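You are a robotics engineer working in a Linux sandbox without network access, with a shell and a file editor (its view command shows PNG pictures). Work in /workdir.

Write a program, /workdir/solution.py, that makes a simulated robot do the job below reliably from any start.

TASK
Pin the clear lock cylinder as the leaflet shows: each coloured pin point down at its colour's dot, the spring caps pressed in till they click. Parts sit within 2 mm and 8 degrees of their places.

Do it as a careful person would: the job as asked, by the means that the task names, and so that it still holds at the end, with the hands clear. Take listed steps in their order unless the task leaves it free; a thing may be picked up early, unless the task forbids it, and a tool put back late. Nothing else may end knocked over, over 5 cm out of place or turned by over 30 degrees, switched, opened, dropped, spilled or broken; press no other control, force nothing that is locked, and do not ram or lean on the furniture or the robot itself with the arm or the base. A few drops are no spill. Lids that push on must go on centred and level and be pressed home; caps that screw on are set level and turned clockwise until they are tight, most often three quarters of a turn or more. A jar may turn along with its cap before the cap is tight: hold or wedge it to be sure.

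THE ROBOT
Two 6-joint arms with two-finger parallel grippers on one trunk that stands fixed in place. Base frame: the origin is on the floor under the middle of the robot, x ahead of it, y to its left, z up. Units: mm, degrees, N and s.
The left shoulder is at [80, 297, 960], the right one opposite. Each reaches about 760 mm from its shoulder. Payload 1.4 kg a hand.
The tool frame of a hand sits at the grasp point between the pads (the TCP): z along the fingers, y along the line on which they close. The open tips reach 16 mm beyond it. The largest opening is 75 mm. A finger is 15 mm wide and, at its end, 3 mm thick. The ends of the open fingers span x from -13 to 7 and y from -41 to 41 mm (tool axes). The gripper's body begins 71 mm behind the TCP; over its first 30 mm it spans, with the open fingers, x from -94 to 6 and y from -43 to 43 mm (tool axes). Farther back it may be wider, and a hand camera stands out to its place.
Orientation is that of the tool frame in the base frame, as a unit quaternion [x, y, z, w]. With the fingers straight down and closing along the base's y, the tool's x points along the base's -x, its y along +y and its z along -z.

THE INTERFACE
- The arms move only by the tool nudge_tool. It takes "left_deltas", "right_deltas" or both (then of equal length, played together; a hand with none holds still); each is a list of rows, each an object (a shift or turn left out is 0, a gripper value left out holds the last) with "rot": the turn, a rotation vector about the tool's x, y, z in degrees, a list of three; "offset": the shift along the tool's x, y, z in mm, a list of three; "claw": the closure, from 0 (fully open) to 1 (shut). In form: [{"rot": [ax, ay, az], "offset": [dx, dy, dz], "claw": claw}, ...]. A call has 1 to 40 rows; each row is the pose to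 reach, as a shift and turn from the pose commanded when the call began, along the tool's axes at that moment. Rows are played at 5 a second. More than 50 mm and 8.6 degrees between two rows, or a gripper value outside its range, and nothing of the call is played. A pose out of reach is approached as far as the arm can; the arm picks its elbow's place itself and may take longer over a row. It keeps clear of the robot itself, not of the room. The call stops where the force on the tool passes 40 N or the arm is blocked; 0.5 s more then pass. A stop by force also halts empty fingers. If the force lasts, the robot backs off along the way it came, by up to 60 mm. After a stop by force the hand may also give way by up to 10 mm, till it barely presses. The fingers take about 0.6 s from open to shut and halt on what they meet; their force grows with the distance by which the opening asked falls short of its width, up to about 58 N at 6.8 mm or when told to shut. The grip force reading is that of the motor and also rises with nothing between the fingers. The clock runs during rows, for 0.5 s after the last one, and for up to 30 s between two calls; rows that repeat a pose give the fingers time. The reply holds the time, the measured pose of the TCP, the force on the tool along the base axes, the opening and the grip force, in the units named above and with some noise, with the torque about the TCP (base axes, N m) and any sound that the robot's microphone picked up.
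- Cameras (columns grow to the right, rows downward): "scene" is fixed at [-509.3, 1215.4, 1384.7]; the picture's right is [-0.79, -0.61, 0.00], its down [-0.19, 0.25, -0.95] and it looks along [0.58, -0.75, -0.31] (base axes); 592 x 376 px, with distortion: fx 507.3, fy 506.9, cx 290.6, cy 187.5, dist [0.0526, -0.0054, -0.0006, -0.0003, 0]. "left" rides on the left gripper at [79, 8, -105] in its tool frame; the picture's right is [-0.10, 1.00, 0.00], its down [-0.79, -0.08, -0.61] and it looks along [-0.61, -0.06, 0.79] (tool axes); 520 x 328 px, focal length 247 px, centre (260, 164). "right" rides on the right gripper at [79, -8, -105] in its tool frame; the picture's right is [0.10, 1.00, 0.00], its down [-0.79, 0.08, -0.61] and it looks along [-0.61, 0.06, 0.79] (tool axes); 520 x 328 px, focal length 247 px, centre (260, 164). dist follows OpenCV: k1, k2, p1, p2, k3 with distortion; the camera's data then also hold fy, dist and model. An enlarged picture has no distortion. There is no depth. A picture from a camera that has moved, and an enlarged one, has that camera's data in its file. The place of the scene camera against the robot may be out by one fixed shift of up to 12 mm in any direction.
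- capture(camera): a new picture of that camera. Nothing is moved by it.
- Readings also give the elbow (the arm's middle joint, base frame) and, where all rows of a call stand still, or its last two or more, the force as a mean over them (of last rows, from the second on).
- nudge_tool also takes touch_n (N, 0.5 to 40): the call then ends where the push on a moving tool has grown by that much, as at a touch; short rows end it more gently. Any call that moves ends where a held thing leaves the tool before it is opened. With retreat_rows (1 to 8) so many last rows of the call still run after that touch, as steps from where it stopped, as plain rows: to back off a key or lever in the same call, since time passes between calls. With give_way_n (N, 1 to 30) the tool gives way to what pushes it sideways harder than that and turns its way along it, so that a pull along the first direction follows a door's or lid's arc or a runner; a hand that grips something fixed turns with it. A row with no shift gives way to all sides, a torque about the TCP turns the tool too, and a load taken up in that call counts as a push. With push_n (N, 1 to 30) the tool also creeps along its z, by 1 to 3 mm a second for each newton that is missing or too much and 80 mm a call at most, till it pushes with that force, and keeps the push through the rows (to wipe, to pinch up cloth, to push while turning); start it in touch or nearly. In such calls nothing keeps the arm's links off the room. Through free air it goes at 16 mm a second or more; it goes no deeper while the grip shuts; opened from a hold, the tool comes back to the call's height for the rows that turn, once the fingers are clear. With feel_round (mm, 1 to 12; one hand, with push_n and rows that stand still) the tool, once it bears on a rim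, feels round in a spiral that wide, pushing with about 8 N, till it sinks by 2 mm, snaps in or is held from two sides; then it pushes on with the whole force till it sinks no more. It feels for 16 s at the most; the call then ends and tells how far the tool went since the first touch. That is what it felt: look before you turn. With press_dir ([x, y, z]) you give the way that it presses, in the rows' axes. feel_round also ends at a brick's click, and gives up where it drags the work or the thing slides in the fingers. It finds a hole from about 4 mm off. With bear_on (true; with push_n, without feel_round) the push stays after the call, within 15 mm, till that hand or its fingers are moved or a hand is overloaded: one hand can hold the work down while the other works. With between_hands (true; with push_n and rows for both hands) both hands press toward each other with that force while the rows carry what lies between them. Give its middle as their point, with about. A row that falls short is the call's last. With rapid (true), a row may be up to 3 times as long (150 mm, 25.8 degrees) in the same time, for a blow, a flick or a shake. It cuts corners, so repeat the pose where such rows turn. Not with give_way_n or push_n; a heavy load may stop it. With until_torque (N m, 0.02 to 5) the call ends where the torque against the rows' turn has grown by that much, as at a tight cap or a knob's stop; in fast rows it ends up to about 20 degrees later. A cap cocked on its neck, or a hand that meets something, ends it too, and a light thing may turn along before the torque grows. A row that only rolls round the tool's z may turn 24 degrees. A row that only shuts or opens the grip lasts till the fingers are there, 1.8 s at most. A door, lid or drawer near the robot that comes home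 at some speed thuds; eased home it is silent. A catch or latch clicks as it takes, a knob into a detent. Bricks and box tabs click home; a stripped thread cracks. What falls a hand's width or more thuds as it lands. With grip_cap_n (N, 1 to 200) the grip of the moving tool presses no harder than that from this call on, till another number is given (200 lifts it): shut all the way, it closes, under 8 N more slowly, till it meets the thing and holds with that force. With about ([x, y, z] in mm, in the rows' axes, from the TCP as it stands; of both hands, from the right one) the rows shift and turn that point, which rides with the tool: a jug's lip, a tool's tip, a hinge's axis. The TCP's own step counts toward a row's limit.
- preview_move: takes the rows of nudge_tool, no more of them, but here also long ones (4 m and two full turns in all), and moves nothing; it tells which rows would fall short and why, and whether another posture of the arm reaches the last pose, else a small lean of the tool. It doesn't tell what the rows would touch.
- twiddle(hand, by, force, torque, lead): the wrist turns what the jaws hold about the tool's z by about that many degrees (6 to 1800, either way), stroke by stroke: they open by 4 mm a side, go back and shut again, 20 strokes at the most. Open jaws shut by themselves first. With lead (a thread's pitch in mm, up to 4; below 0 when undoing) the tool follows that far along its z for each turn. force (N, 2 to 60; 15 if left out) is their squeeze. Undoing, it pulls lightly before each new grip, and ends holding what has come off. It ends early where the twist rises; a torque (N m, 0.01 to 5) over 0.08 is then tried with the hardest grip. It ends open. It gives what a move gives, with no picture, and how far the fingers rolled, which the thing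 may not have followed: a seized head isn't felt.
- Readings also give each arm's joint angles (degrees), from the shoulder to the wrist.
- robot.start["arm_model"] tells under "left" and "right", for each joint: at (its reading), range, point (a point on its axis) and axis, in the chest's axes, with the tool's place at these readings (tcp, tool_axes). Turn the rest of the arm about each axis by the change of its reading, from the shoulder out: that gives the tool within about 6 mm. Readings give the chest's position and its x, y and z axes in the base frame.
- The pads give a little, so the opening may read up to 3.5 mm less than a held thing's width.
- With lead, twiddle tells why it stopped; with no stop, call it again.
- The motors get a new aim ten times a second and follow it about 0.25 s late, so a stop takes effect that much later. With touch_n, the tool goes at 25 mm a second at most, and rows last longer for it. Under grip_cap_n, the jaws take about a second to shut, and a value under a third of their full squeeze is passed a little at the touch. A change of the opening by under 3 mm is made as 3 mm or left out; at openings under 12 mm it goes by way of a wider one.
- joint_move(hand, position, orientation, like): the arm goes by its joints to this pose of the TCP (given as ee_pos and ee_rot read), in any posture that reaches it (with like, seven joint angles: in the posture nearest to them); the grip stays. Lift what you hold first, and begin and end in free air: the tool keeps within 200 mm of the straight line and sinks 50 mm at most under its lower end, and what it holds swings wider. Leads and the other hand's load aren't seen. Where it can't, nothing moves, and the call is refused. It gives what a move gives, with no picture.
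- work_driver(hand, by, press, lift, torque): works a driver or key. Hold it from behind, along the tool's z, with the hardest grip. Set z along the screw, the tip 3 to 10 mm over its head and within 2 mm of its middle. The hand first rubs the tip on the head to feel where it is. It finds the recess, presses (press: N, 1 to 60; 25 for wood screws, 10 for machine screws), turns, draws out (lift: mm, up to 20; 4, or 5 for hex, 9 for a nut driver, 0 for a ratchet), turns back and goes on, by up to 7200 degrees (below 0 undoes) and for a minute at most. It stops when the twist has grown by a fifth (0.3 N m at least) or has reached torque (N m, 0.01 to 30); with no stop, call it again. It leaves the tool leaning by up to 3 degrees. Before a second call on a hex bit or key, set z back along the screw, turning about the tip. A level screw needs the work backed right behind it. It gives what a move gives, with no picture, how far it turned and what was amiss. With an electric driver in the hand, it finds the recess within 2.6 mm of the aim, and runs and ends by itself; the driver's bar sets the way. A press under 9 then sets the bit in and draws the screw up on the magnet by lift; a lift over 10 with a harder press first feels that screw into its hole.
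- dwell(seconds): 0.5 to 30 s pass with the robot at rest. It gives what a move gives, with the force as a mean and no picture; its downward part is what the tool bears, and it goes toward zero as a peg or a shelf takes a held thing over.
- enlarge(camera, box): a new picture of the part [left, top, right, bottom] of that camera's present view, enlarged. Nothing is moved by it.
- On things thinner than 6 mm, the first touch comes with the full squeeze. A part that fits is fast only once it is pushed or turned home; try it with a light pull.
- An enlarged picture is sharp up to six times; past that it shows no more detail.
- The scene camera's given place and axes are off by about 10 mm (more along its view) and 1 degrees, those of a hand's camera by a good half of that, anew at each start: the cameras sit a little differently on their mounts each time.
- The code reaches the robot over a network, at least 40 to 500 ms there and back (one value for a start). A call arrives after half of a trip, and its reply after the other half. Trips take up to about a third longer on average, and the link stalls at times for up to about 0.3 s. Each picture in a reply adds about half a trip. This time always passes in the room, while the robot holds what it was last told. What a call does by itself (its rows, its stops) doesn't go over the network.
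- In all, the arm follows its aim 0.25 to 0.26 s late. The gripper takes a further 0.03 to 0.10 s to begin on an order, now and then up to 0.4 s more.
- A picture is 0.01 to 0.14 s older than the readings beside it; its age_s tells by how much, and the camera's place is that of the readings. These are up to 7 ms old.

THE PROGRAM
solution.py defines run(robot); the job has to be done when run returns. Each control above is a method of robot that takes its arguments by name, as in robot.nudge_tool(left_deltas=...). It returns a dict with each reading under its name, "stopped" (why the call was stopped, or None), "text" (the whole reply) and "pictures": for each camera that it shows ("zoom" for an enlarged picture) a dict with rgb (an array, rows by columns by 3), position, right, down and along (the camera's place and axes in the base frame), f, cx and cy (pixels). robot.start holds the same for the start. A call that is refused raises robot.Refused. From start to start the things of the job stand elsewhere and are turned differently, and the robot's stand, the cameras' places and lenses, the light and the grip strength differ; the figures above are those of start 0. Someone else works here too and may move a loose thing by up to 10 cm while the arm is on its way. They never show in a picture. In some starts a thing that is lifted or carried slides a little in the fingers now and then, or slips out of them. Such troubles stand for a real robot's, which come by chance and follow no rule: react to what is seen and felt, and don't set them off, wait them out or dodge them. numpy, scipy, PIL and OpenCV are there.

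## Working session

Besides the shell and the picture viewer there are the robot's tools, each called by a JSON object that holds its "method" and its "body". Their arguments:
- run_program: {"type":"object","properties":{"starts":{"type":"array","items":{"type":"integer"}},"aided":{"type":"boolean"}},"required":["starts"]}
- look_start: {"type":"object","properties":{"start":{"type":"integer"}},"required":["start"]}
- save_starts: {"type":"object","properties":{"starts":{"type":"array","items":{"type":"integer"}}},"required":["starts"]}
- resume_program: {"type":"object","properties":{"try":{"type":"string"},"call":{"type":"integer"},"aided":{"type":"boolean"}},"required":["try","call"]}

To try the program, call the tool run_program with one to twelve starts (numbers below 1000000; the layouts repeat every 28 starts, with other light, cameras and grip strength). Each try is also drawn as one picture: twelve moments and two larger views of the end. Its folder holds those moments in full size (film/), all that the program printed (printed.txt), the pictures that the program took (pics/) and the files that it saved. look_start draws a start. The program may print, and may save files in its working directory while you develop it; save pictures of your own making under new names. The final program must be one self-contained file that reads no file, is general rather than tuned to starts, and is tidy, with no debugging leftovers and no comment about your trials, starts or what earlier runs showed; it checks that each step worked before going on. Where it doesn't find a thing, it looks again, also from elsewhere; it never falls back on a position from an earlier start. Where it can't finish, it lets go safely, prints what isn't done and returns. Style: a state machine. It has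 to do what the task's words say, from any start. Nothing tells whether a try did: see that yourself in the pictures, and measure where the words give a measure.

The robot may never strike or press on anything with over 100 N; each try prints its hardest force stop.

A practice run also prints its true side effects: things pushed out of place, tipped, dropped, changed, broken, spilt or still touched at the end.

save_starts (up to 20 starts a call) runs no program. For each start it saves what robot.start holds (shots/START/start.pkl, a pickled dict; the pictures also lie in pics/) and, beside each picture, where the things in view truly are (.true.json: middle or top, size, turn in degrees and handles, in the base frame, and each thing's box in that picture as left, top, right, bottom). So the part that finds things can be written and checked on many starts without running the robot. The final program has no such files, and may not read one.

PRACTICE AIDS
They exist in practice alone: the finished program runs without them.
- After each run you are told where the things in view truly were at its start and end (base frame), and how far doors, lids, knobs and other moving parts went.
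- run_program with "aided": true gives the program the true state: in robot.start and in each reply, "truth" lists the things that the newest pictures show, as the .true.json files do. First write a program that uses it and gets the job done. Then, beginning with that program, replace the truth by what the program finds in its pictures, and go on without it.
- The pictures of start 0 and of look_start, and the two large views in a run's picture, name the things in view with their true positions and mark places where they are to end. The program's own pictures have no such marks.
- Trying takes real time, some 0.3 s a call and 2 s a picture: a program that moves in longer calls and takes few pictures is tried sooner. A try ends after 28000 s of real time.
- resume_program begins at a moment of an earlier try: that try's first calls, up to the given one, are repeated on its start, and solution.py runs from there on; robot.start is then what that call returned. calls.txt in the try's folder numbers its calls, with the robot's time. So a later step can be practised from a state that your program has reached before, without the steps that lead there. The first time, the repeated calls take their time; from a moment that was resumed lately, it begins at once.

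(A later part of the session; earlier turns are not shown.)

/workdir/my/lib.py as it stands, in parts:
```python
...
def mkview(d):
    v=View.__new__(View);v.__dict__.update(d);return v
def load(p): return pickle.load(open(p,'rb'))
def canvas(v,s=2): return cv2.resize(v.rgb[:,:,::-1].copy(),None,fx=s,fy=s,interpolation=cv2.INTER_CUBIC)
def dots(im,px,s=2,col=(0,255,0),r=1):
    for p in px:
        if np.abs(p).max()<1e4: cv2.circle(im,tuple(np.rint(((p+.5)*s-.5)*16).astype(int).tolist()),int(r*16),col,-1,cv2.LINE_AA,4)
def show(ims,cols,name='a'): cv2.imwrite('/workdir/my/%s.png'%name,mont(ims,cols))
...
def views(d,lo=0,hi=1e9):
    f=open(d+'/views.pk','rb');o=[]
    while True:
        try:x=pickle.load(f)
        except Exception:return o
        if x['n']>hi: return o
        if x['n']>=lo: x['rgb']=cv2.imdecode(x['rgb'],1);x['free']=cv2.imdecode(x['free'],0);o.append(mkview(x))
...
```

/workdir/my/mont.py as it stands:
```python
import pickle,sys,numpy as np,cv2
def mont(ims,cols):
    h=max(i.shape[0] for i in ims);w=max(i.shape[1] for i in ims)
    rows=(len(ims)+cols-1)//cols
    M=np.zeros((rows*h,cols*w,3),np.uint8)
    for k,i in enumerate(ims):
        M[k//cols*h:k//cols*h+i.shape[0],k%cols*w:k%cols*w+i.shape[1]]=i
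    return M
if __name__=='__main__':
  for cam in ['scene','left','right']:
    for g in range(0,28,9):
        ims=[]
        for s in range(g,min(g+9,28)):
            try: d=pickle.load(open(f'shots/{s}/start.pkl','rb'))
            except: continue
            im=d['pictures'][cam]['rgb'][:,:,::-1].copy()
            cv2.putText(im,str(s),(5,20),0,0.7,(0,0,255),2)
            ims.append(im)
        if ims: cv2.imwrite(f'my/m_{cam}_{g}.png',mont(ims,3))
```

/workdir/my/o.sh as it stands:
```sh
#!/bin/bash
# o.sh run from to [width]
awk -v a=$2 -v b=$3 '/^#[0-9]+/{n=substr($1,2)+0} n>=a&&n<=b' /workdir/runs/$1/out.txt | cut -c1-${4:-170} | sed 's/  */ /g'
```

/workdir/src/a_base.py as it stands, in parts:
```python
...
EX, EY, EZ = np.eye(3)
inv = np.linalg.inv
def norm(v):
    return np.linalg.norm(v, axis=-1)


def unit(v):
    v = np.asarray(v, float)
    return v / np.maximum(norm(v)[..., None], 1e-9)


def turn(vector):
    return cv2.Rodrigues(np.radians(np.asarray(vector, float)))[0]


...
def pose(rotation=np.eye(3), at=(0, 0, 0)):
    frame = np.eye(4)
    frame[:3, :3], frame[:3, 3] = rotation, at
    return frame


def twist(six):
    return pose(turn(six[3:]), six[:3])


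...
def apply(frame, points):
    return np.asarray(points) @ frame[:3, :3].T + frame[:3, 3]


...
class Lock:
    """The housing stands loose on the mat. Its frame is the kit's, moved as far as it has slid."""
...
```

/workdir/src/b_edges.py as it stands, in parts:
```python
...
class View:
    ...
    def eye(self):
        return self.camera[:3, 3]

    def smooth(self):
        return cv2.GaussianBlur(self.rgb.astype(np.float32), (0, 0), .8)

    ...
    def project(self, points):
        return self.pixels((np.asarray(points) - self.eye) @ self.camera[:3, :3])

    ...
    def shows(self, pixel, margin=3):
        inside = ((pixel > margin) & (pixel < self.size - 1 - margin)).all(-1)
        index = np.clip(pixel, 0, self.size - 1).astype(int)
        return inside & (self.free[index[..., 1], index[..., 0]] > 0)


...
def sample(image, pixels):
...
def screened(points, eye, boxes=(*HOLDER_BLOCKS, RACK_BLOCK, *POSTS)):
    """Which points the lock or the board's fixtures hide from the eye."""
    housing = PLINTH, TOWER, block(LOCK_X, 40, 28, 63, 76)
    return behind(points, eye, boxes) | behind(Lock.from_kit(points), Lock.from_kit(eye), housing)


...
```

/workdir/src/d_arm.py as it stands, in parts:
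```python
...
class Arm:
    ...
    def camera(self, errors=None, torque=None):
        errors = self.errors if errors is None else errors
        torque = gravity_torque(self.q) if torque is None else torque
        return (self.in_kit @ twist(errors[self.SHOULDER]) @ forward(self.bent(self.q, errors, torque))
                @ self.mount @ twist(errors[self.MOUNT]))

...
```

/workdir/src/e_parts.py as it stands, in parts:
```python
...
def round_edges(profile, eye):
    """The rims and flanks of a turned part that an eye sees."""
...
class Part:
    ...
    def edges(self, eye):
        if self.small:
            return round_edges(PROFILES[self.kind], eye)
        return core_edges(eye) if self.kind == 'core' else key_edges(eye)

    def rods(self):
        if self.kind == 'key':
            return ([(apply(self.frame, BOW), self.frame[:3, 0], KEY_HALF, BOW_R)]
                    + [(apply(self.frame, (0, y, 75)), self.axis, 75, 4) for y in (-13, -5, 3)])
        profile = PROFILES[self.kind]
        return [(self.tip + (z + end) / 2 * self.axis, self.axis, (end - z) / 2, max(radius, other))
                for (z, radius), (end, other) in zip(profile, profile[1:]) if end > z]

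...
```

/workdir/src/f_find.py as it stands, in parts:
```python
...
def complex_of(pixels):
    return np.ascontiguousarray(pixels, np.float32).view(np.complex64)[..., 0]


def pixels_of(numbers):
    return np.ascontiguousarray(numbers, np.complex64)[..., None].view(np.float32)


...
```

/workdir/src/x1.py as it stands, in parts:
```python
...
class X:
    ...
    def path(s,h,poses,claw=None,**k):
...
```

```bash
cd /workdir; cat my/mock.py my/pe.py; ls my ex
```

```text
# dry run of the state machine with perfect moves and stubbed vision
exec(open('/workdir/my/lib.py').read())
cv2.setNumThreads(1)
import traceback
def play(self,aims,gap=None,**o):
    N[0]+=1;self.aim=aims[-1];self.q=np.array(aims[-1]);self.lag=np.zeros(6);self.friction=np.full(6,.01)
    assert np.isfinite(aims).all()
    self.reply=dict(self.reply,heard='snap')
    if gap is not None: self.gap=max(gap,J.plan.grip.width-1.5) if ST[0]=='grasp' else gap
    return True
Arm.play=play;Arm.anchor=lambda s:None;Arm.locate=lambda *a,**k:True
Arm.snap=Arm.panorama=lambda s:V[0];Arm.close_up=lambda s,*a:V[0]
Arm.lean=lambda s,r,p,f:s.glide(shifted(s.tool(),3*unit(f[-1])));Arm.give=lambda s,*a:np.zeros(6)
Part.fit=lambda s,*a,**k:(Part(s.kind,s.frame),.9)
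def discord(*a): return np.zeros(1)
def dot_colours(v): return tuple('green purple orange red yellow blue'.split()),1
def find_in_chamber(part,views): return part,.9
for k in map(int,sys.argv[1:]):
    arms,P=world(k);V,_=survey(k);t0=time.time();N=[0];ST=[''];out=[]
    J=Job(arms[0].robot);J.arms=arms;J.loose=P;J.arm=arms[1]
    for a in arms: a.lost=None;a.heard=0
    s=J.read_dots
    while s:
        ST[0]=s.__name__
        try:
            s=s()
            if ST[0]=='choose' and s==J.approach and (J.plan.cost>20 or J.plan.site.name=='mat'): p=J.part;out.append('%s(%d,%d h%d t%d):%s%.0fw%d%s'%(p.kind,*p.middle[:2],heading(p.axis),angle(p.axis,EZ),J.plan.arm.name[0],J.plan.cost,J.plan.grip.width,'>' if J.plan.site.name=='mat' else ''))
        except Trouble as t:
            out.append('[%s: %s]'%(ST[0],t));J.setbacks+=1;s=J.recover if J.setbacks<3 else None
        if len(out)>15: break
    print(k,'%.0fs'%(time.time()-t0),N,len(J.clicked),' | '.join(out),flush=True)
exec(open('/workdir/my/lib.py').read())
cv2.setNumThreads(1)
rng=np.random.default_rng(0)
f=lambda pl:'XX' if pl is None else '%s%.0fw%d'%(pl.arm.name[0],pl.cost,pl.grip.width)
for k in map(int,sys.argv[1:]):
    arms,P=world(k);t0=time.time();out=[]
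    rods=lambda but:[r for p in P if p is not but for r in p.rods()]
    def do(p,site):
        so=site_of(p);pl=best_plan(arms,p.kind,so,site,rods(p),60)
        if pl and pl.cost<20: return
        t=time.time();r=relay_plan(arms,p.kind,so,site,rods(p),120,rng)
        q=r and Part(p.kind,r.site.frames[0])
        out.append('%s(%d,%d h%d t%d):%s>%s%s %.0fs'%(p.kind,*p.middle[:2],heading(p.axis),angle(p.axis,EZ),f(pl),f(r),'(%d,%d h%d)'%(*q.middle[:2],heading(q.axis)) if r else '',time.time()-t))
    for kind in('core','key'):
        p=[p for p in P if p.kind==kind][0];do(p,bore_site(kind));p.frame=pose(ALONG_BORE,SEATED[kind])
    for i,c in enumerate('green purple orange red yellow blue'.split()):
        do([p for p in P if p.kind==c][0],chamber_site(CHAMBERS[i]))
    P=[p for p in P if p.kind not in PIN_LENGTH]
    for p in P:
        if p.kind in('driver','cap'): do(p,chamber_site(CHAMBERS[2]))
    print(k,'%.0fs'%(time.time()-t0),' | '.join(out),flush=True)
ex:
cal.py
e1.py
e2.py
e3.py
e4.py
e5.py
e6.py
e7.py
e8.py
full.py
h.py
s1.py

my:
G.pkl
G4.pkl
T.pkl
T3.pkl
T4.pkl
a.png
b.png
b.sh
ba.py
ba2.py
ba3.py
ba4.py
ba5.py
ba6.py
c.png
ed.py
fc.py
ff.py
fs.py
fw.py
jf.py
kf.py
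lib.py
links.py
m.py
m_left_0.png
m_left_18.png
m_left_27.png
m_left_9.png
m_right_0.png
m_right_18.png
m_right_27.png
m_right_9.png
m_scene_0.png
m_scene_18.png
m_scene_27.png
m_scene_9.png
mock.py
mont.py
o.sh
pe.py
pe0.txt
pe1.txt
reach.py
reach2.py
rough.py
s.sh
st.py
t.py
tab.py
why.py
why2.py
```

```bash
cd /workdir; export OMP_NUM_THREADS=1 OPENBLAS_NUM_THREADS=1; cat > my/t.py <<'E'
exec(open('/workdir/my/lib.py').read())
V={v.n:v for v in views('runs/030_start13',425,710)}
show([V[n].rgb[::-1,::-1,::-1].copy() for n in (439,451,455,459,471,475,631,655,705)],3,'a')
E
python3 my/t.py; my/o.sh 030_start13 428 476 150
```

```text
#431 loc right OK 0.98 [-0.5 -0.1 -0.5] lock [-0.2 0.3 0.4]
#431 fit 0.48 cap(-198.3,-73.8,6.3 h109 t84) d [ 0.3 -0.1 -0.4] [-0.1 0.1 0. ]
#431 fit 0.43 cap(-198.4,-73.5,7.0 h109 t84) d [0.2 0.3 0.1] [ 0. 0.1 -0. ]
#431 discord [0.05]
#431 == grasp t=754
#432 glide pad [-204.7 -61.1 8.7] miss [ 1.4 1.2 0.5 0.4 -0.4 0.1] F [-1.4, -0.6, 1.1] gap 26.4
#433 trim pad [-204. -60.7 8.2] miss [ 0.7 0.8 1. 0.3 -0.2 0.1] F [0.0, -0.9, 0.7] gap 26.4
#434 grip pad [-203.9 -60.7 8.3] F [0.2, -1.3, 0.3] gap 14.2
#435 glide tip [-194.2 -91.3 34.5] [-19.4 53.6] F [-0.1, -0.4, -1.9] gap 14.2
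#435 == carry t=761
#438 loc right OK 0.91 [0.4 0.4 1.9] lock [-0.1 0.3 0.3]
#439 fit 0.45 cap(-5.2,-4.2,161.6 h-147 t4) d [ 0.2 0.7 -0.2] [ 0.1 -4.3 0.1]
#439 fit 0.45 cap(1.3,0.2,165.6 h-140 t22) d [6.7 5.2 3.7] [ 3.4 -22.2 0.7]
#439 == drop_in t=768
#440 glide tip [ -8. -8.2 130. ] [0.6 0.2] F [-3.3, -0.7, -0.6] gap 14.2
#443 trim tip [ -6.9 -5.4 130.2] [0.1 0.2] F [0.6, 0.1, 0.2] gap 14.2
#444 glide tip [ -5.5 -5.5 128.5] [-0. 0.1] F [0.0, -0.5, 1.5] gap 14.2
#445 lean tip [ -5.4 -5.1 128.5] [-0.3 -0. ] F [0.9, -0.1, 0.0] gap 14.2
#446 lean tip [ -5.3 -5.6 128.3] [-0.3 0. ] F [0.3, -0.4, 1.9] gap 14.2
#447 glide tip [ -6.4 -5.8 129.7] [-0. 0.1] F [0.3, -0.5, -3.0] gap 14.2
#448 glide tip [ -8.1 -7.7 135.3] [0.5 0.4] F [-0.2, -0.2, -2.1] gap 14.2
#450 loc right OK 0.7 [-0.1 0.3 0.2] lock [-0.2 0.3 0.2]
#451 fit 0.41 cap(-6.3,-6.2,154.8 h-154 t8) d [1.7 1. 0.9] [-0.6 -8.9 0. ]
#451 fit 0.5 cap(-2.3,-3.2,155.9 h8 t2) d [5.7 4. 2. ] [1. 1.8 0.1]
#451 == carry t=786
#454 loc right OK 0.74 [0.2 0.2 0.6] lock [-0.3 0.3 0.1]
#455 fit 0.42 cap(-4.0,-3.7,159.8 h-141 t7) d [2.4 1.6 0.2] [ 1. -8.2 0.2]
#455 fit 0.41 cap(-4.6,-3.6,160.7 h-148 t15) d [1.8 1.6 1. ] [ -0. -16.3 0.9]
#458 loc right OK 0.86 [0.1 0.2 0.1] lock [-0.3 0.1 0.1]
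#459 fit 0.51 cap(-9.8,-6.8,156.6 h-156 t3) d [-0.7 -0.2 0.4] [-0.4 -4.7 0.4]
#459 fit 0.52 cap(-10.2,-7.2,156.6 h-154 t4) d [-1.2 -0.5 0.4] [-0.3 -5.3 0.4]
#459 == drop_in t=791
#460 glide tip [ -9.1 -7.4 130.8] [0.2 0.1] F [-1.4, -1.1, 0.4] gap 14.2
#463 trim tip [ -7.2 -5.5 132.4] [-0.1 -0.1] F [-0.1, -0.2, 0.0] gap 14.2
#464 glide tip [ -5.3 -4.7 130.8] [-0.5 -0.5] F [-0.9, -0.6, 2.8] gap 14.2
#465 lean tip [ -5.3 -4.4 131.1] [-0.6 -0.5] F [-0.6, -0.4, 2.2] gap 14.2
#466 lean tip [ -5.4 -4.2 130.9] [-0.5 -0.4] F [-2.0, -1.1, 1.0] gap 14.2
#467 glide tip [ -6.7 -5.1 131. ] [-0.2 -0.2] F [0.6, 0.6, -1.5] gap 14.2
#468 glide tip [ -9.8 -7.7 133.9] [0.5 0.4] F [0.4, -0.2, -2.0] gap 14.2
#470 loc right OK 0.89 [ 0.5 -0.7 0.2] lock [-0.3 -0. 0.1]
#471 fit 0.39 cap(-8.9,-8.1,152.9 h-159 t2) d [0.2 0.1 0.4] [-0.2 -2.8 0.1]
#471 fit 0.48 cap(-12.5,-10.8,151.8 h37 t8) d [-3.5 -2.5 -0.7] [-1. 8. -0.4]
#471 == carry t=809
#474 loc right OK 0.84 [0.3 0.1 0.7] lock [-0.4 -0.1 0.1]
#475 fit 0.63 cap(-8.2,-5.9,159.5 h17 t3) d [-1.3 -0.9 -0.4] [ 0.9 2.5 -0.2]
#475 fit 0.45 cap(-4.5,-4.2,161.1 h-156 t9) d [2.4 0.8 1.2] [ -1. -10.3 -0.2]
#475 == drop_in t=812
#476 glide tip [ -8.5 -7.2 131.5] [0.8 0.3] F [0.0, 0.8, 0.7] gap 14.2
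```

View /workdir/my/a.png

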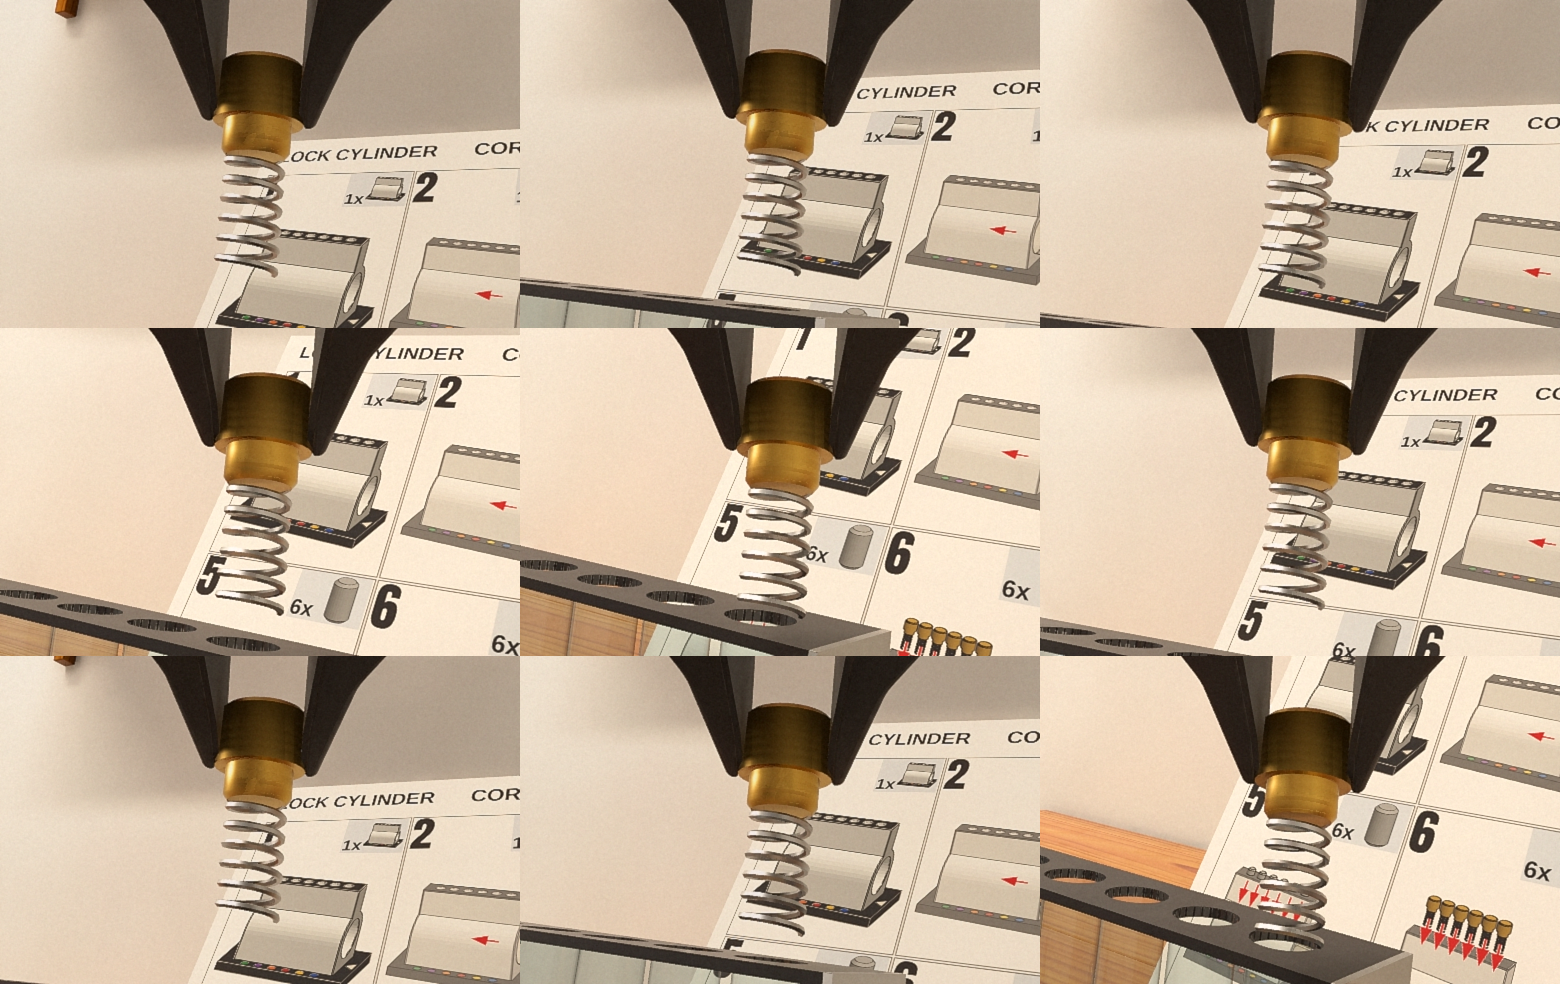

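```bash
cd /workdir; export OMP_NUM_THREADS=1 OPENBLAS_NUM_THREADS=1; cat > my/t.py <<'E'
exec(open('/workdir/my/lib.py').read())
V={v.n:v for v in views('runs/030_start13',425,710)}
ims=[]
for n in (631,471):
    im=V[n].rgb[::-1,::-1,::-1][30:310,190:340]
    im=(255*(im/255.)**.7).astype(np.uint8)
    ims.append(cv2.resize(im,None,fx=4,fy=4,interpolation=cv2.INTER_CUBIC))
show(ims,2,'a')
E
python3 my/t.py; ls runs/*/d_*hand_cap* | wc -l; ls runs/*/d_*pre_cap* | wc -l; ls runs/030_start{2,8}/d_*cap*
```

```text
43
19
runs/030_start2/d_437_pre_cap.jpg
runs/030_start2/d_451_pre_cap_FAIL.jpg
runs/030_start2/d_474_pre_cap.jpg
runs/030_start2/d_483_hand_cap.jpg
runs/030_start2/d_505_pre_cap.jpg
runs/030_start2/d_513_hand_cap.jpg
runs/030_start2/d_535_pre_cap.jpg
runs/030_start2/d_543_hand_cap.jpg
runs/030_start2/d_566_pre_cap.jpg
runs/030_start2/d_576_hand_cap.jpg
runs/030_start2/d_580_hand_cap.jpg
runs/030_start2/d_602_pre_cap.jpg
runs/030_start2/d_611_hand_cap.jpg
runs/030_start2/d_634_pre_cap.jpg
runs/030_start2/d_641_hand_cap.jpg
runs/030_start2/d_644_hand_cap.jpg
runs/030_start2/d_651_pre_cap_FAIL.jpg
runs/030_start2/d_672_pre_cap.jpg
runs/030_start2/d_681_hand_cap.jpg
runs/030_start8/d_453_pre_cap.jpg
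runs/030_start8/d_462_hand_cap.jpg
runs/030_start8/d_485_pre_cap.jpg
runs/030_start8/d_495_hand_cap.jpg
runs/030_start8/d_516_pre_cap.jpg
runs/030_start8/d_527_hand_cap.jpg
runs/030_start8/d_550_pre_cap.jpg
runs/030_start8/d_559_hand_cap.jpg
runs/030_start8/d_582_pre_cap.jpg
runs/030_start8/d_589_hand_cap.jpg
runs/030_start8/d_611_pre_cap.jpg
runs/030_start8/d_618_hand_cap.jpg
```

View /workdir/my/a.png

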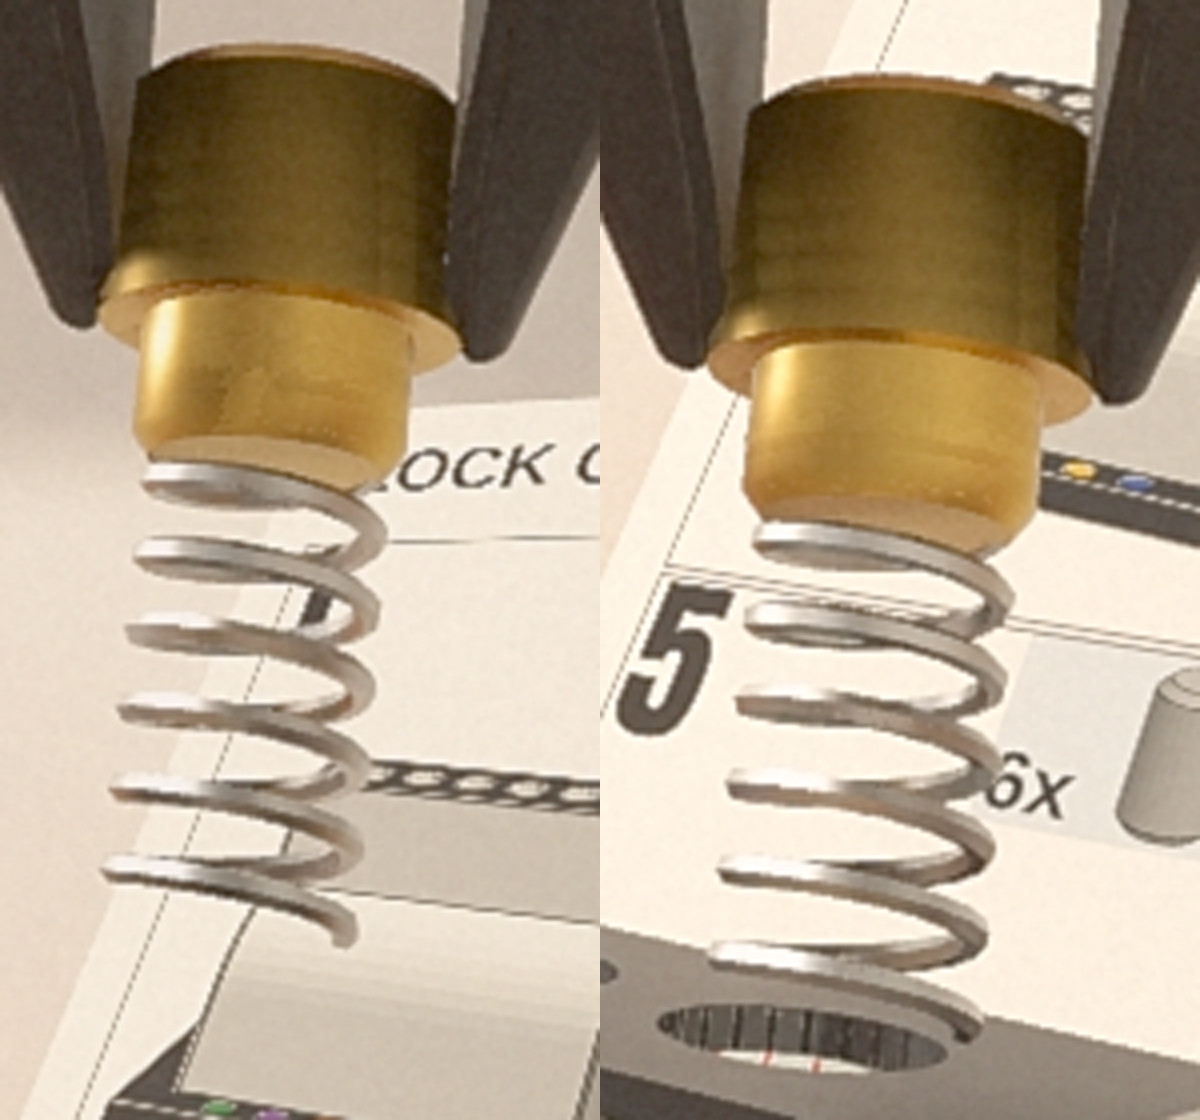

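```bash
cd /workdir; export OMP_NUM_THREADS=1 OPENBLAS_NUM_THREADS=1; cat >> my/lib.py <<'E'
class _U(pickle.Unpickler):
    def persistent_load(s,i): return globals().get(i)
def jl(run,n,name=''):
    j,n,name,Lock.frame=_U(open(sorted(glob.glob('/workdir/runs/%s/ck/%04d_*%s'%(run,n,name)))[0],'rb')).load();return j
def cks(run): return [(int(os.path.basename(f)[:4]),os.path.basename(f)[9:],f) for f in sorted(glob.glob('/workdir/runs/%s/ck/*'%run))]
def jf(f):
    j,n,name,Lock.frame=_U(open(f,'rb')).load();return j
def overlay(v,parts,s=1,r=.7):
    im=canvas(v,s)
    for p in parts:
        rows=p.edges(apply(inv(p.frame),v.eye));P=apply(p.frame,rows[:,0]);px=v.project(P[~screened(P,v.eye)]);dots(im,px[v.shows(px)],s,r=r)
    return im
E
cat > my/t.py <<'E'
# collect close-ups: pre-grasp and first in-hand, for all small parts
exec(open('/workdir/my/lib.py').read())
out=[]
for run in sys.argv[2:]:
    V={v.n:v for v in views('runs/'+run) if v.size[0]<1000};C=cks(run)
    for f in sorted(glob.glob('runs/%s/d_*'%run)):
        _,n,what,kind=os.path.basename(f)[:-4].split('_')[:4];n=int(n)
        if kind in('core','key'): continue
        if what=='pre':
            c=[c for c in C if c[0]<n and c[1]=='approach'][-1];j=jf(c[2]);out.append(dict(run=run,n=n,what=what,kind=kind,v=V[n].__dict__,frame=j.part.frame,rods=j.rods(j.part),lock=Lock.frame))
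        elif what=='hand':
            g=[i for i,c in enumerate(C) if c[0]<n and c[1]=='grasp'][-1];j=jf(C[g+1][2]);held=j.arm.held
            tool=V[n].camera@inv(j.arm.lens)
            out.append(dict(run=run,n=n,what=what,kind=kind,v=V[n].__dict__,held=held.frame,tool=tool,g=C[g][0],lock=Lock.frame))
pickle.dump(out,open(sys.argv[1],'wb'));print(len(out))
E
cp my/t.py my/coll.py; python3 my/coll.py my/cu.pkl 030_start13 030_start2 030_start8 030_start12
cat > my/t.py <<'E'
exec(open('/workdir/my/lib.py').read())
C=[c for c in load('my/cu.pkl') if c['kind']=='cap']
ims=[]
for c in C:
    if c['run']=='030_start13' and c['what']=='hand' and c['n'] not in(439,631): continue
    im=mkview(c['v']).rgb[::-1,::-1,::-1][:,96:424].copy();im=cv2.resize(im,(240,240),interpolation=cv2.INTER_AREA);cv2.putText(im,c['run'][9:]+':%d'%c['n'],(3,13),0,.45,(0,0,255));ims.append(im)
show(ims,7)
E
python3 my/t.py
```

```text
145
```

View /workdir/my/a.png

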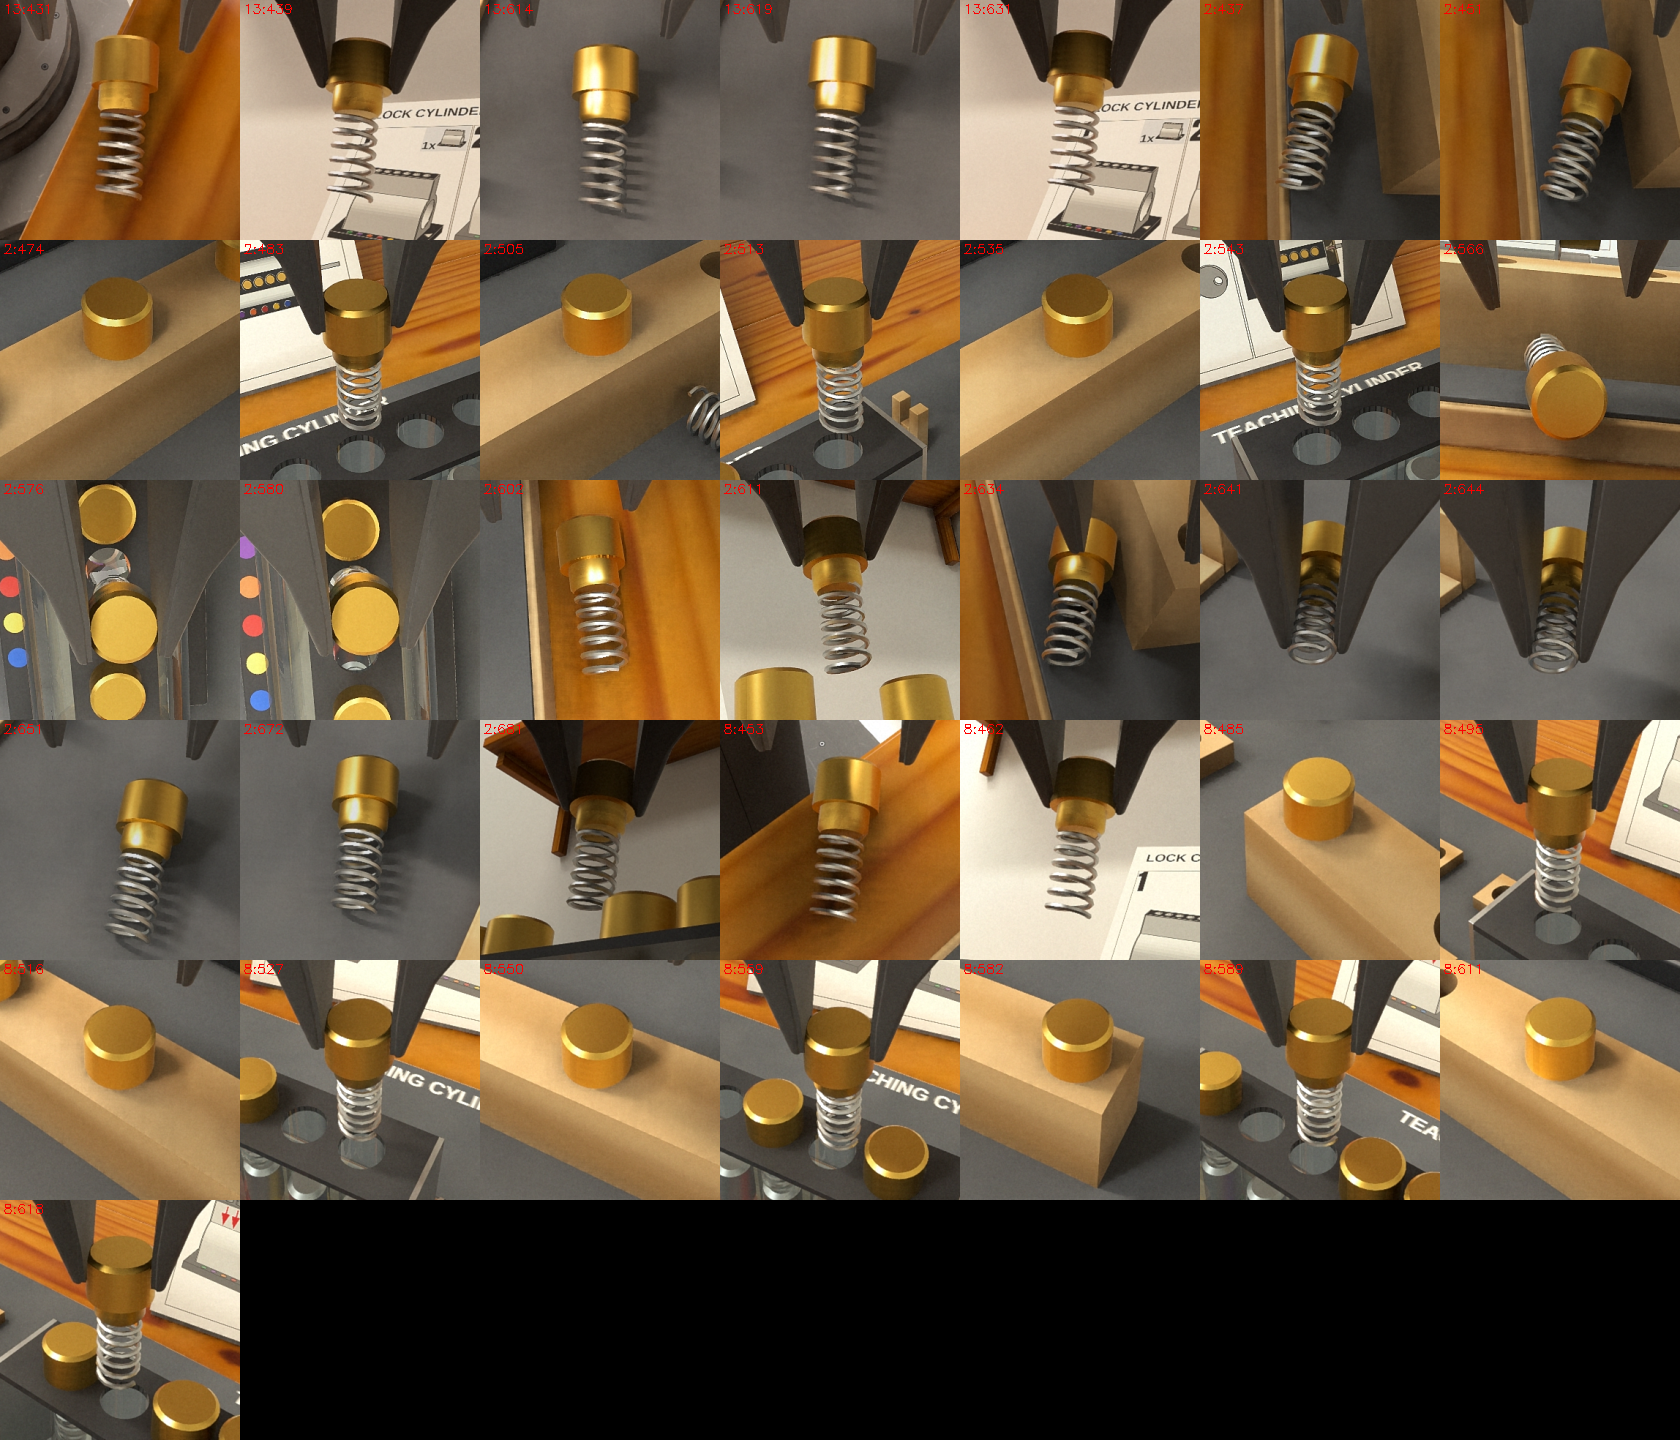

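```bash
cd /workdir; export OMP_NUM_THREADS=1 OPENBLAS_NUM_THREADS=1; cat > my/capfit.py <<'E'
exec(open('/workdir/my/lib.py').read())
from scipy.optimize import least_squares
C={(c['run'][9:],c['n']):c for c in load('my/cu.pkl') if c['kind']=='cap'}
def model(p,eye,hand):
    zs,c0,rs,zh,c1,R,w,z0,pitch=p
    prof=[(zs,rs-c0),(zs+c0,rs),(zh,rs),(zh,8),(36.7-c1,8),(36.7,8-c1)]
    rows=round_edges(prof,eye)[:,:2]
    a=np.linspace(0,12*np.pi,6*14+1)[:,None]
    out=np.cos(a)*EX+hand*np.sin(a)*EY;P=R*out+(z0+pitch*a/2/np.pi)*EZ;T=unit(hand*R*np.cross(EZ,out)+pitch/2/np.pi*EZ)
    S=unit(np.cross(T,eye-P));front=out@unit(eye*(1,1,0))>-.3
    h=np.vstack([np.stack([P+s*w*S,T],1)[front] for s in(-1,1)])
    corners=np.array([(prof[0][0],0),*prof,(36.7,0)]);ahead=h[:,:1]+unit(eye-h[:,:1])*np.linspace(1,40,40)[:,None]
    h=h[~(norm(ahead[...,:2])<np.interp(ahead[...,2],*corners.T)).any(1)]
    return np.vstack([rows,h])
def prep(c):
    v=mkview(c['v']);im=np.sqrt(v.smooth());v.gx=cv2.Sobel(im,-1,1,0);v.gy=cv2.Sobel(im,-1,0,1)
    f=((v.gx+1j*v.gy)**2).sum(2);f=pixels_of(f/(np.abs(f)+3+.3*cv2.blur(np.abs(f),(9,9))));v.F=[cv2.GaussianBlur(f,(0,0),s) for s in(2.5,1.2,.5)];return v
def score(v,F,p,hand,l):
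    r=model(p,apply(inv(F),v.eye),hand);px=v.project(apply(F,r[:,0]));t=complex_of(unit(v.project(apply(F,r[:,0]+.1*r[:,1]))-px));ok=v.shows(px)
    return ((complex_of(sample(v.F[l],px))*t.conj()**2).real*-1*ok).sum()/len(r)
if __name__=='__main__':
  p=np.array([20,1,6,26.3,1,4.5,.6,.6,3.2]);rng=np.random.default_rng(0);ims=[];R={}
  for key in [('13',631),('13',619),('8',462),('2',602)]:
    c=C[key];v=prep(c);F0=c['tool']@c['held'] if 'held' in c else c['frame'];piv=pose(at=30*EZ)
    for hand in(-1,1):
        best=[]
        for spin in range(0,360,45):
            x=np.array([0,0,0,0,0,spin],float)
            for l,w,n in((0,1,60),(1,.4,60),(2,.15,60)):
                s=score(v,F0@piv@twist(x*[1,1,1,1,1,0])@pose(turn(x[5]*EZ))@inv(piv),p,hand,l)
                for _ in range(n):
                    y=x+w*rng.normal(size=6)*(.7,.7,.7,4,4,25)*(rng.random(6)<.5);t=score(v,F0@piv@twist(y*[1,1,1,1,1,0])@pose(turn(y[5]*EZ))@inv(piv),p,hand,l)
                    if t>s: s,x=t,y
            best.append((s,x))
        s,x=max(best,key=lambda b:b[0]);print(key,hand,s,x);F=F0@piv@twist(x*[1,1,1,1,1,0])@pose(turn(x[5]*EZ))@inv(piv);R[key,hand]=F
        im=canvas(v,2.5);dots(im,v.project(apply(F,model(p,apply(inv(F),v.eye),hand)[:,0])),2.5);ims.append(im[::-1,::-1][50:-50,450:850].copy())
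  show(ims,4);pickle.dump(R,open('my/capR.pkl','wb'))
E
time python3 my/capfit.py
```

```text
('13', 631) -1 0.36213866 [ -0.3    1.04   1.64  -2.99  -3.69 290.67]
('13', 631) 1 0.33620837 [ -0.7   -1.49   2.11   4.58 -12.3   33.84]
('13', 619) -1 0.43626985 [  0.06   1.4   -0.34  -1.81  -0.21 -56.75]
('13', 619) 1 0.34214944 [  0.04   0.12   0.16  -2.5   -2.24 240.81]
('8', 462) -1 0.34769273 [ -0.27  -0.66   0.08   1.11  -2.73 319.65]
('8', 462) 1 0.31197715 [  1.32  -0.41   1.34   5.61  -6.04 129.25]
('2', 602) -1 0.4640739 [  0.12   0.73   0.2   -5.28  -1.08 262.91]
('2', 602) 1 0.3858246 [  0.07   0.49  -0.04  -0.71  -1.43 224.08]
real	0m36.633s
user	0m26.500s
sys	0m0.309s
```

View /workdir/my/a.png

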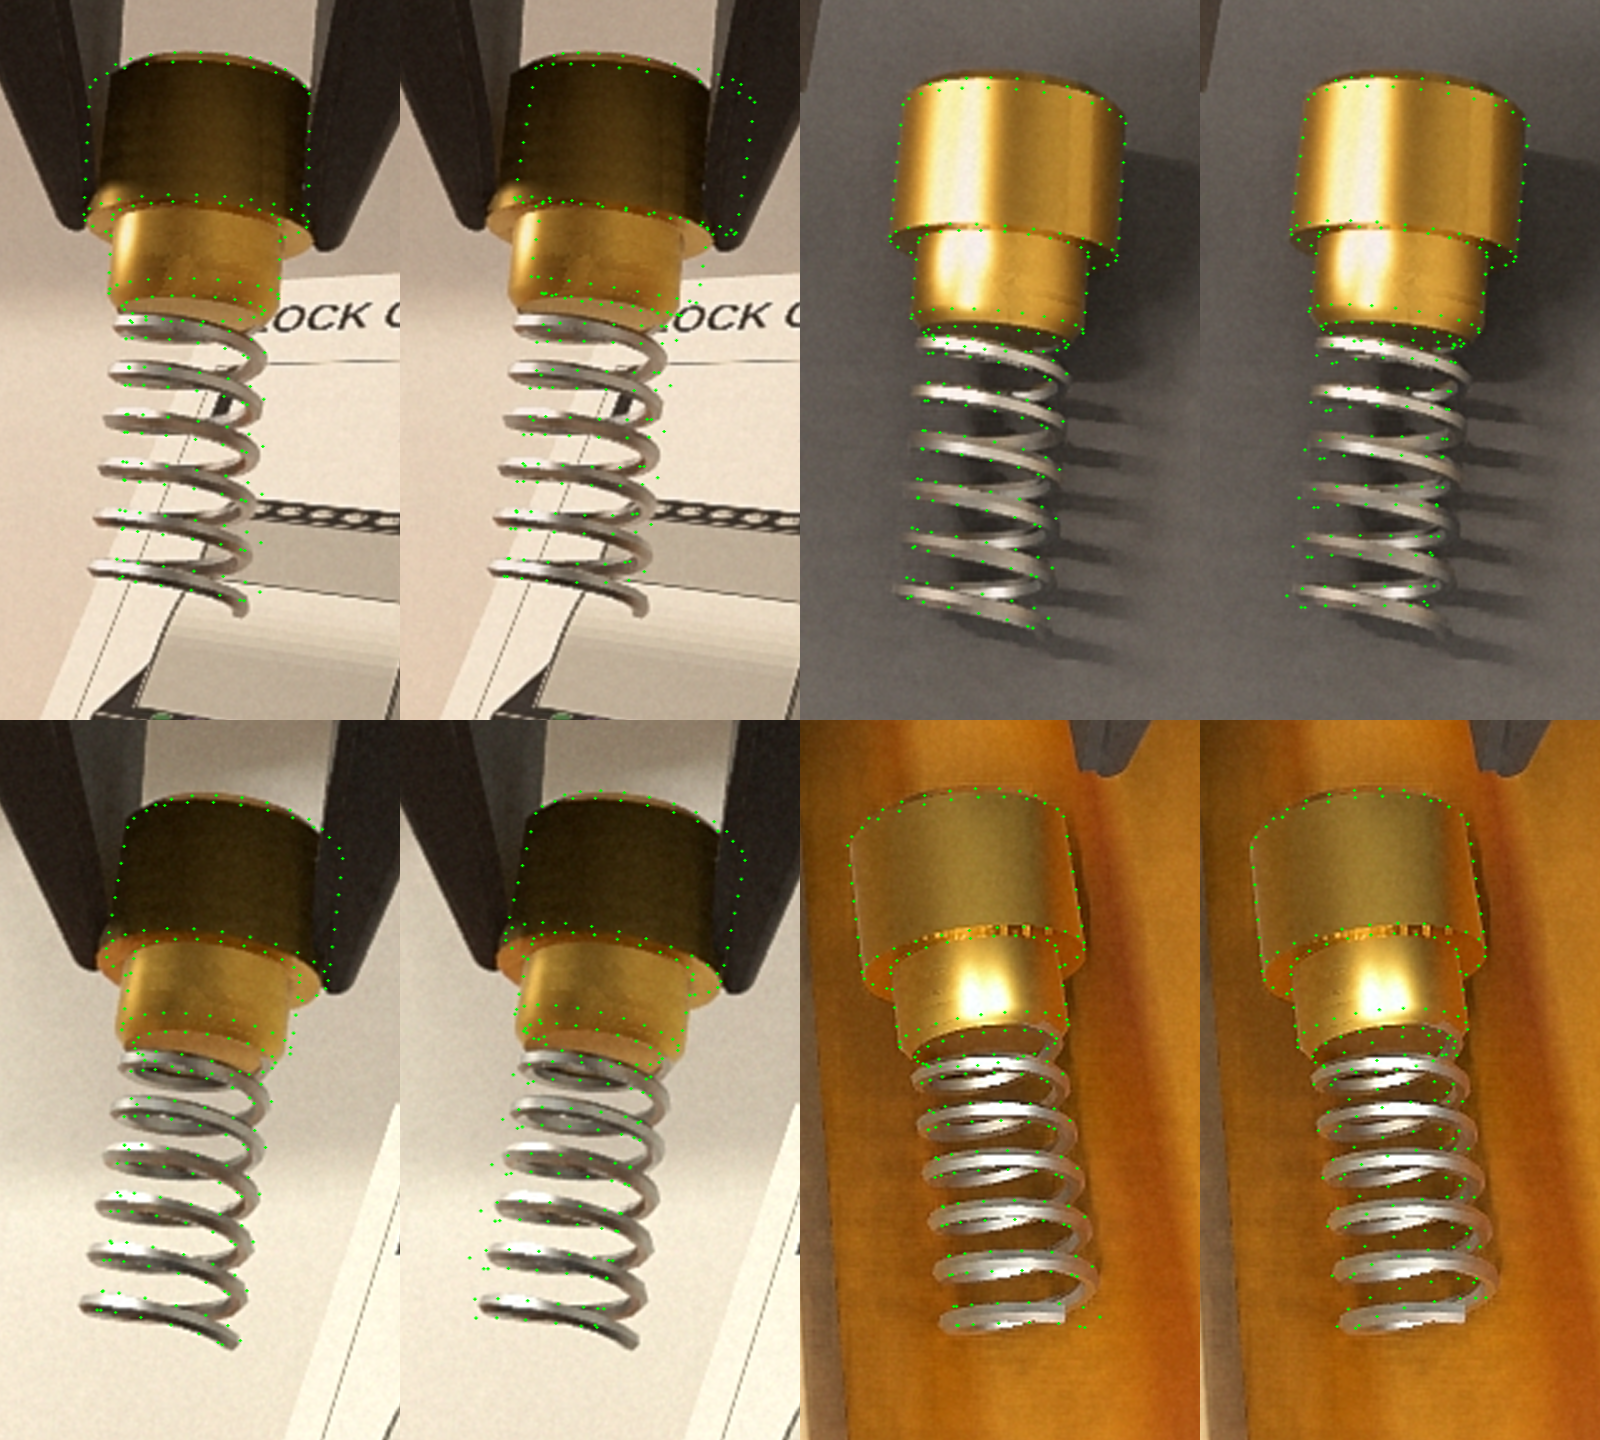

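```bash
cd /workdir; export OMP_NUM_THREADS=1 OPENBLAS_NUM_THREADS=1; cat > my/capfit2.py <<'E'
__name__='x';exec(open('/workdir/my/capfit.py').read())
rng=np.random.default_rng(0)
def many(v,F,p,l,sd,n):
    r=model(p,apply(inv(F),v.eye),-1);X=rng.normal(size=(n,6))*sd;X[0]=0
    Rm=Rotation.from_rotvec(np.radians(X[:,3:])).as_matrix();piv=22*EZ
    P=apply(F,np.einsum('nij,kj->nki',Rm,r[:,0]-piv)+piv+X[:,None,:3]);T=np.einsum('nij,kj->nki',Rm,r[:,1])@F[:3,:3].T
    px=v.project(P);t=complex_of(unit(v.project(P+.1*T)-px));s=(-(complex_of(sample(v.F[l],px))*t.conj()**2).real*v.shows(px)).mean(1)
    k=s.argmax();return F@pose(at=piv)@twist(X[k])@pose(at=-piv),s[k]
def opt(v,F,p,levels):
    for l,w in levels:
        for _ in range(3):
            F,s=many(v,F,p,l,w*np.array([.7,.7,.7,3,3,0]),250)
            F=max((F@pose(turn(a*w*EZ)) for a in(-20,-8,0,8,20)),key=lambda G:score(v,G,p,-1,l))
    return F,s
keys=[('13',631),('13',619),('8',462),('2',602),('13',614),('2',672),('8',453),('2',513),('2',611),('2',651),('2',483),('13',431)]
p=np.array([19.3,1.2,6,25.9,1,4.6,.6,-.3,3.25]);V={k:prep(C[k]) for k in keys};F={}
for k in keys:
    c=C[k];F0=c['tool']@c['held'] if 'held' in c else c['frame']
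    if k in(('2',651),('13',614)): del V[k];continue
    F[k],s=max((opt(V[k],F0@pose(turn(a*EZ)),p,[(0,1),(1,.5),(2,.2)]) for a in range(0,360,60)),key=lambda r:r[1]);print(k,s)
for it in range(14):
    for i in range(9):
        c=[p+np.eye(9)[i]*d*(.15 if i==8 else .4 if i in(2,5,6) else 1) for d in np.linspace(-.4,.4,9)*(1 if it<8 else .4)]
        if i==8: c=[q-np.eye(9)[7]*3*(q[8]-p[8]) for q in c]
        p=max(c,key=lambda q:sum(score(V[k],F[k],q,-1,1+(it>3)) for k in V))
    S=[]
    for k in V: F[k],s=opt(V[k],F[k],p,[(1,.3),(2,.1)]);S.append(s)
    print(p,np.round(S,2))
ims=[]
for k,v in V.items():
    im=canvas(v,2.2);dots(im,v.project(apply(F[k],model(p,apply(inv(F[k]),v.eye),-1)[:,0])),2.2);ims.append(im[::-1,::-1][40:-40,410:730].copy())
show(ims,5);pickle.dump((p,F),open('my/capR.pkl','wb'))
E
time python3 my/capfit2.py
```

```text
('13', 631) 0.3778299
('13', 619) 0.49317273
('8', 462) 0.33818433
('2', 602) 0.47739866
('2', 672) 0.49706155
('8', 453) 0.51993096
('2', 513) 0.4495306
('2', 611) 0.38167515
('2', 483) 0.39977917
('13', 431) 0.5442416
[19.7   0.8   5.96 25.9   0.9   4.6   0.56 -0.25  3.23] [0.4  0.5  0.36 0.52 0.52 0.53 0.46 0.4  0.39 0.57]
[19.9   0.8   5.92 25.9   0.9   4.6   0.56 -0.25  3.23] [0.42 0.51 0.36 0.53 0.53 0.56 0.47 0.41 0.39 0.57]
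[19.9   0.8   5.92 25.9   0.9   4.64  0.52 -0.21  3.22] [0.41 0.51 0.37 0.53 0.53 0.55 0.49 0.42 0.38 0.56]
[19.9   0.8   5.92 25.9   0.9   4.64  0.52 -0.21  3.22] [0.42 0.51 0.37 0.53 0.53 0.55 0.49 0.42 0.38 0.56]
[19.9   0.8   5.96 25.9   0.9   4.68  0.56 -0.21  3.22] [0.42 0.51 0.37 0.54 0.53 0.56 0.49 0.43 0.39 0.57]
[19.9   0.8   5.96 25.9   0.9   4.72  0.56 -0.21  3.22] [0.42 0.5  0.37 0.55 0.53 0.55 0.49 0.43 0.39 0.57]
[19.9   0.8   5.96 25.9   0.9   4.72  0.56 -0.21  3.22] [0.42 0.5  0.36 0.55 0.53 0.55 0.49 0.43 0.39 0.57]
[19.9   0.8   5.96 25.9   0.9   4.72  0.56 -0.21  3.22] [0.42 0.5  0.37 0.55 0.53 0.56 0.49 0.43 0.39 0.57]
[19.94  0.8   5.96 25.9   0.94  4.72  0.56 -0.23  3.23] [0.42 0.51 0.36 0.55 0.53 0.56 0.5  0.43 0.39 0.57]
[19.94  0.8   5.96 25.9   0.94  4.72  0.56 -0.23  3.23] [0.42 0.51 0.36 0.55 0.53 0.56 0.5  0.43 0.39 0.57]
[19.94  0.8   5.96 25.9   0.94  4.72  0.56 -0.23  3.23] [0.42 0.51 0.36 0.55 0.53 0.56 0.5  0.43 0.39 0.57]
[19.94  0.84  5.96 25.9   0.94  4.72  0.56 -0.23  3.23] [0.42 0.51 0.36 0.55 0.53 0.56 0.5  0.43 0.39 0.57]
[19.94  0.84  5.96 25.86  0.94  4.72  0.56 -0.23  3.23] [0.42 0.5  0.36 0.56 0.53 0.56 0.5  0.43 0.39 0.58]
[19.94  0.84  5.98 25.86  0.94  4.72  0.56 -0.21  3.22] [0.42 0.51 0.36 0.55 0.53 0.56 0.5  0.43 0.39 0.58]
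real	1m12.425s
user	0m59.980s
sys	0m0.386s
```

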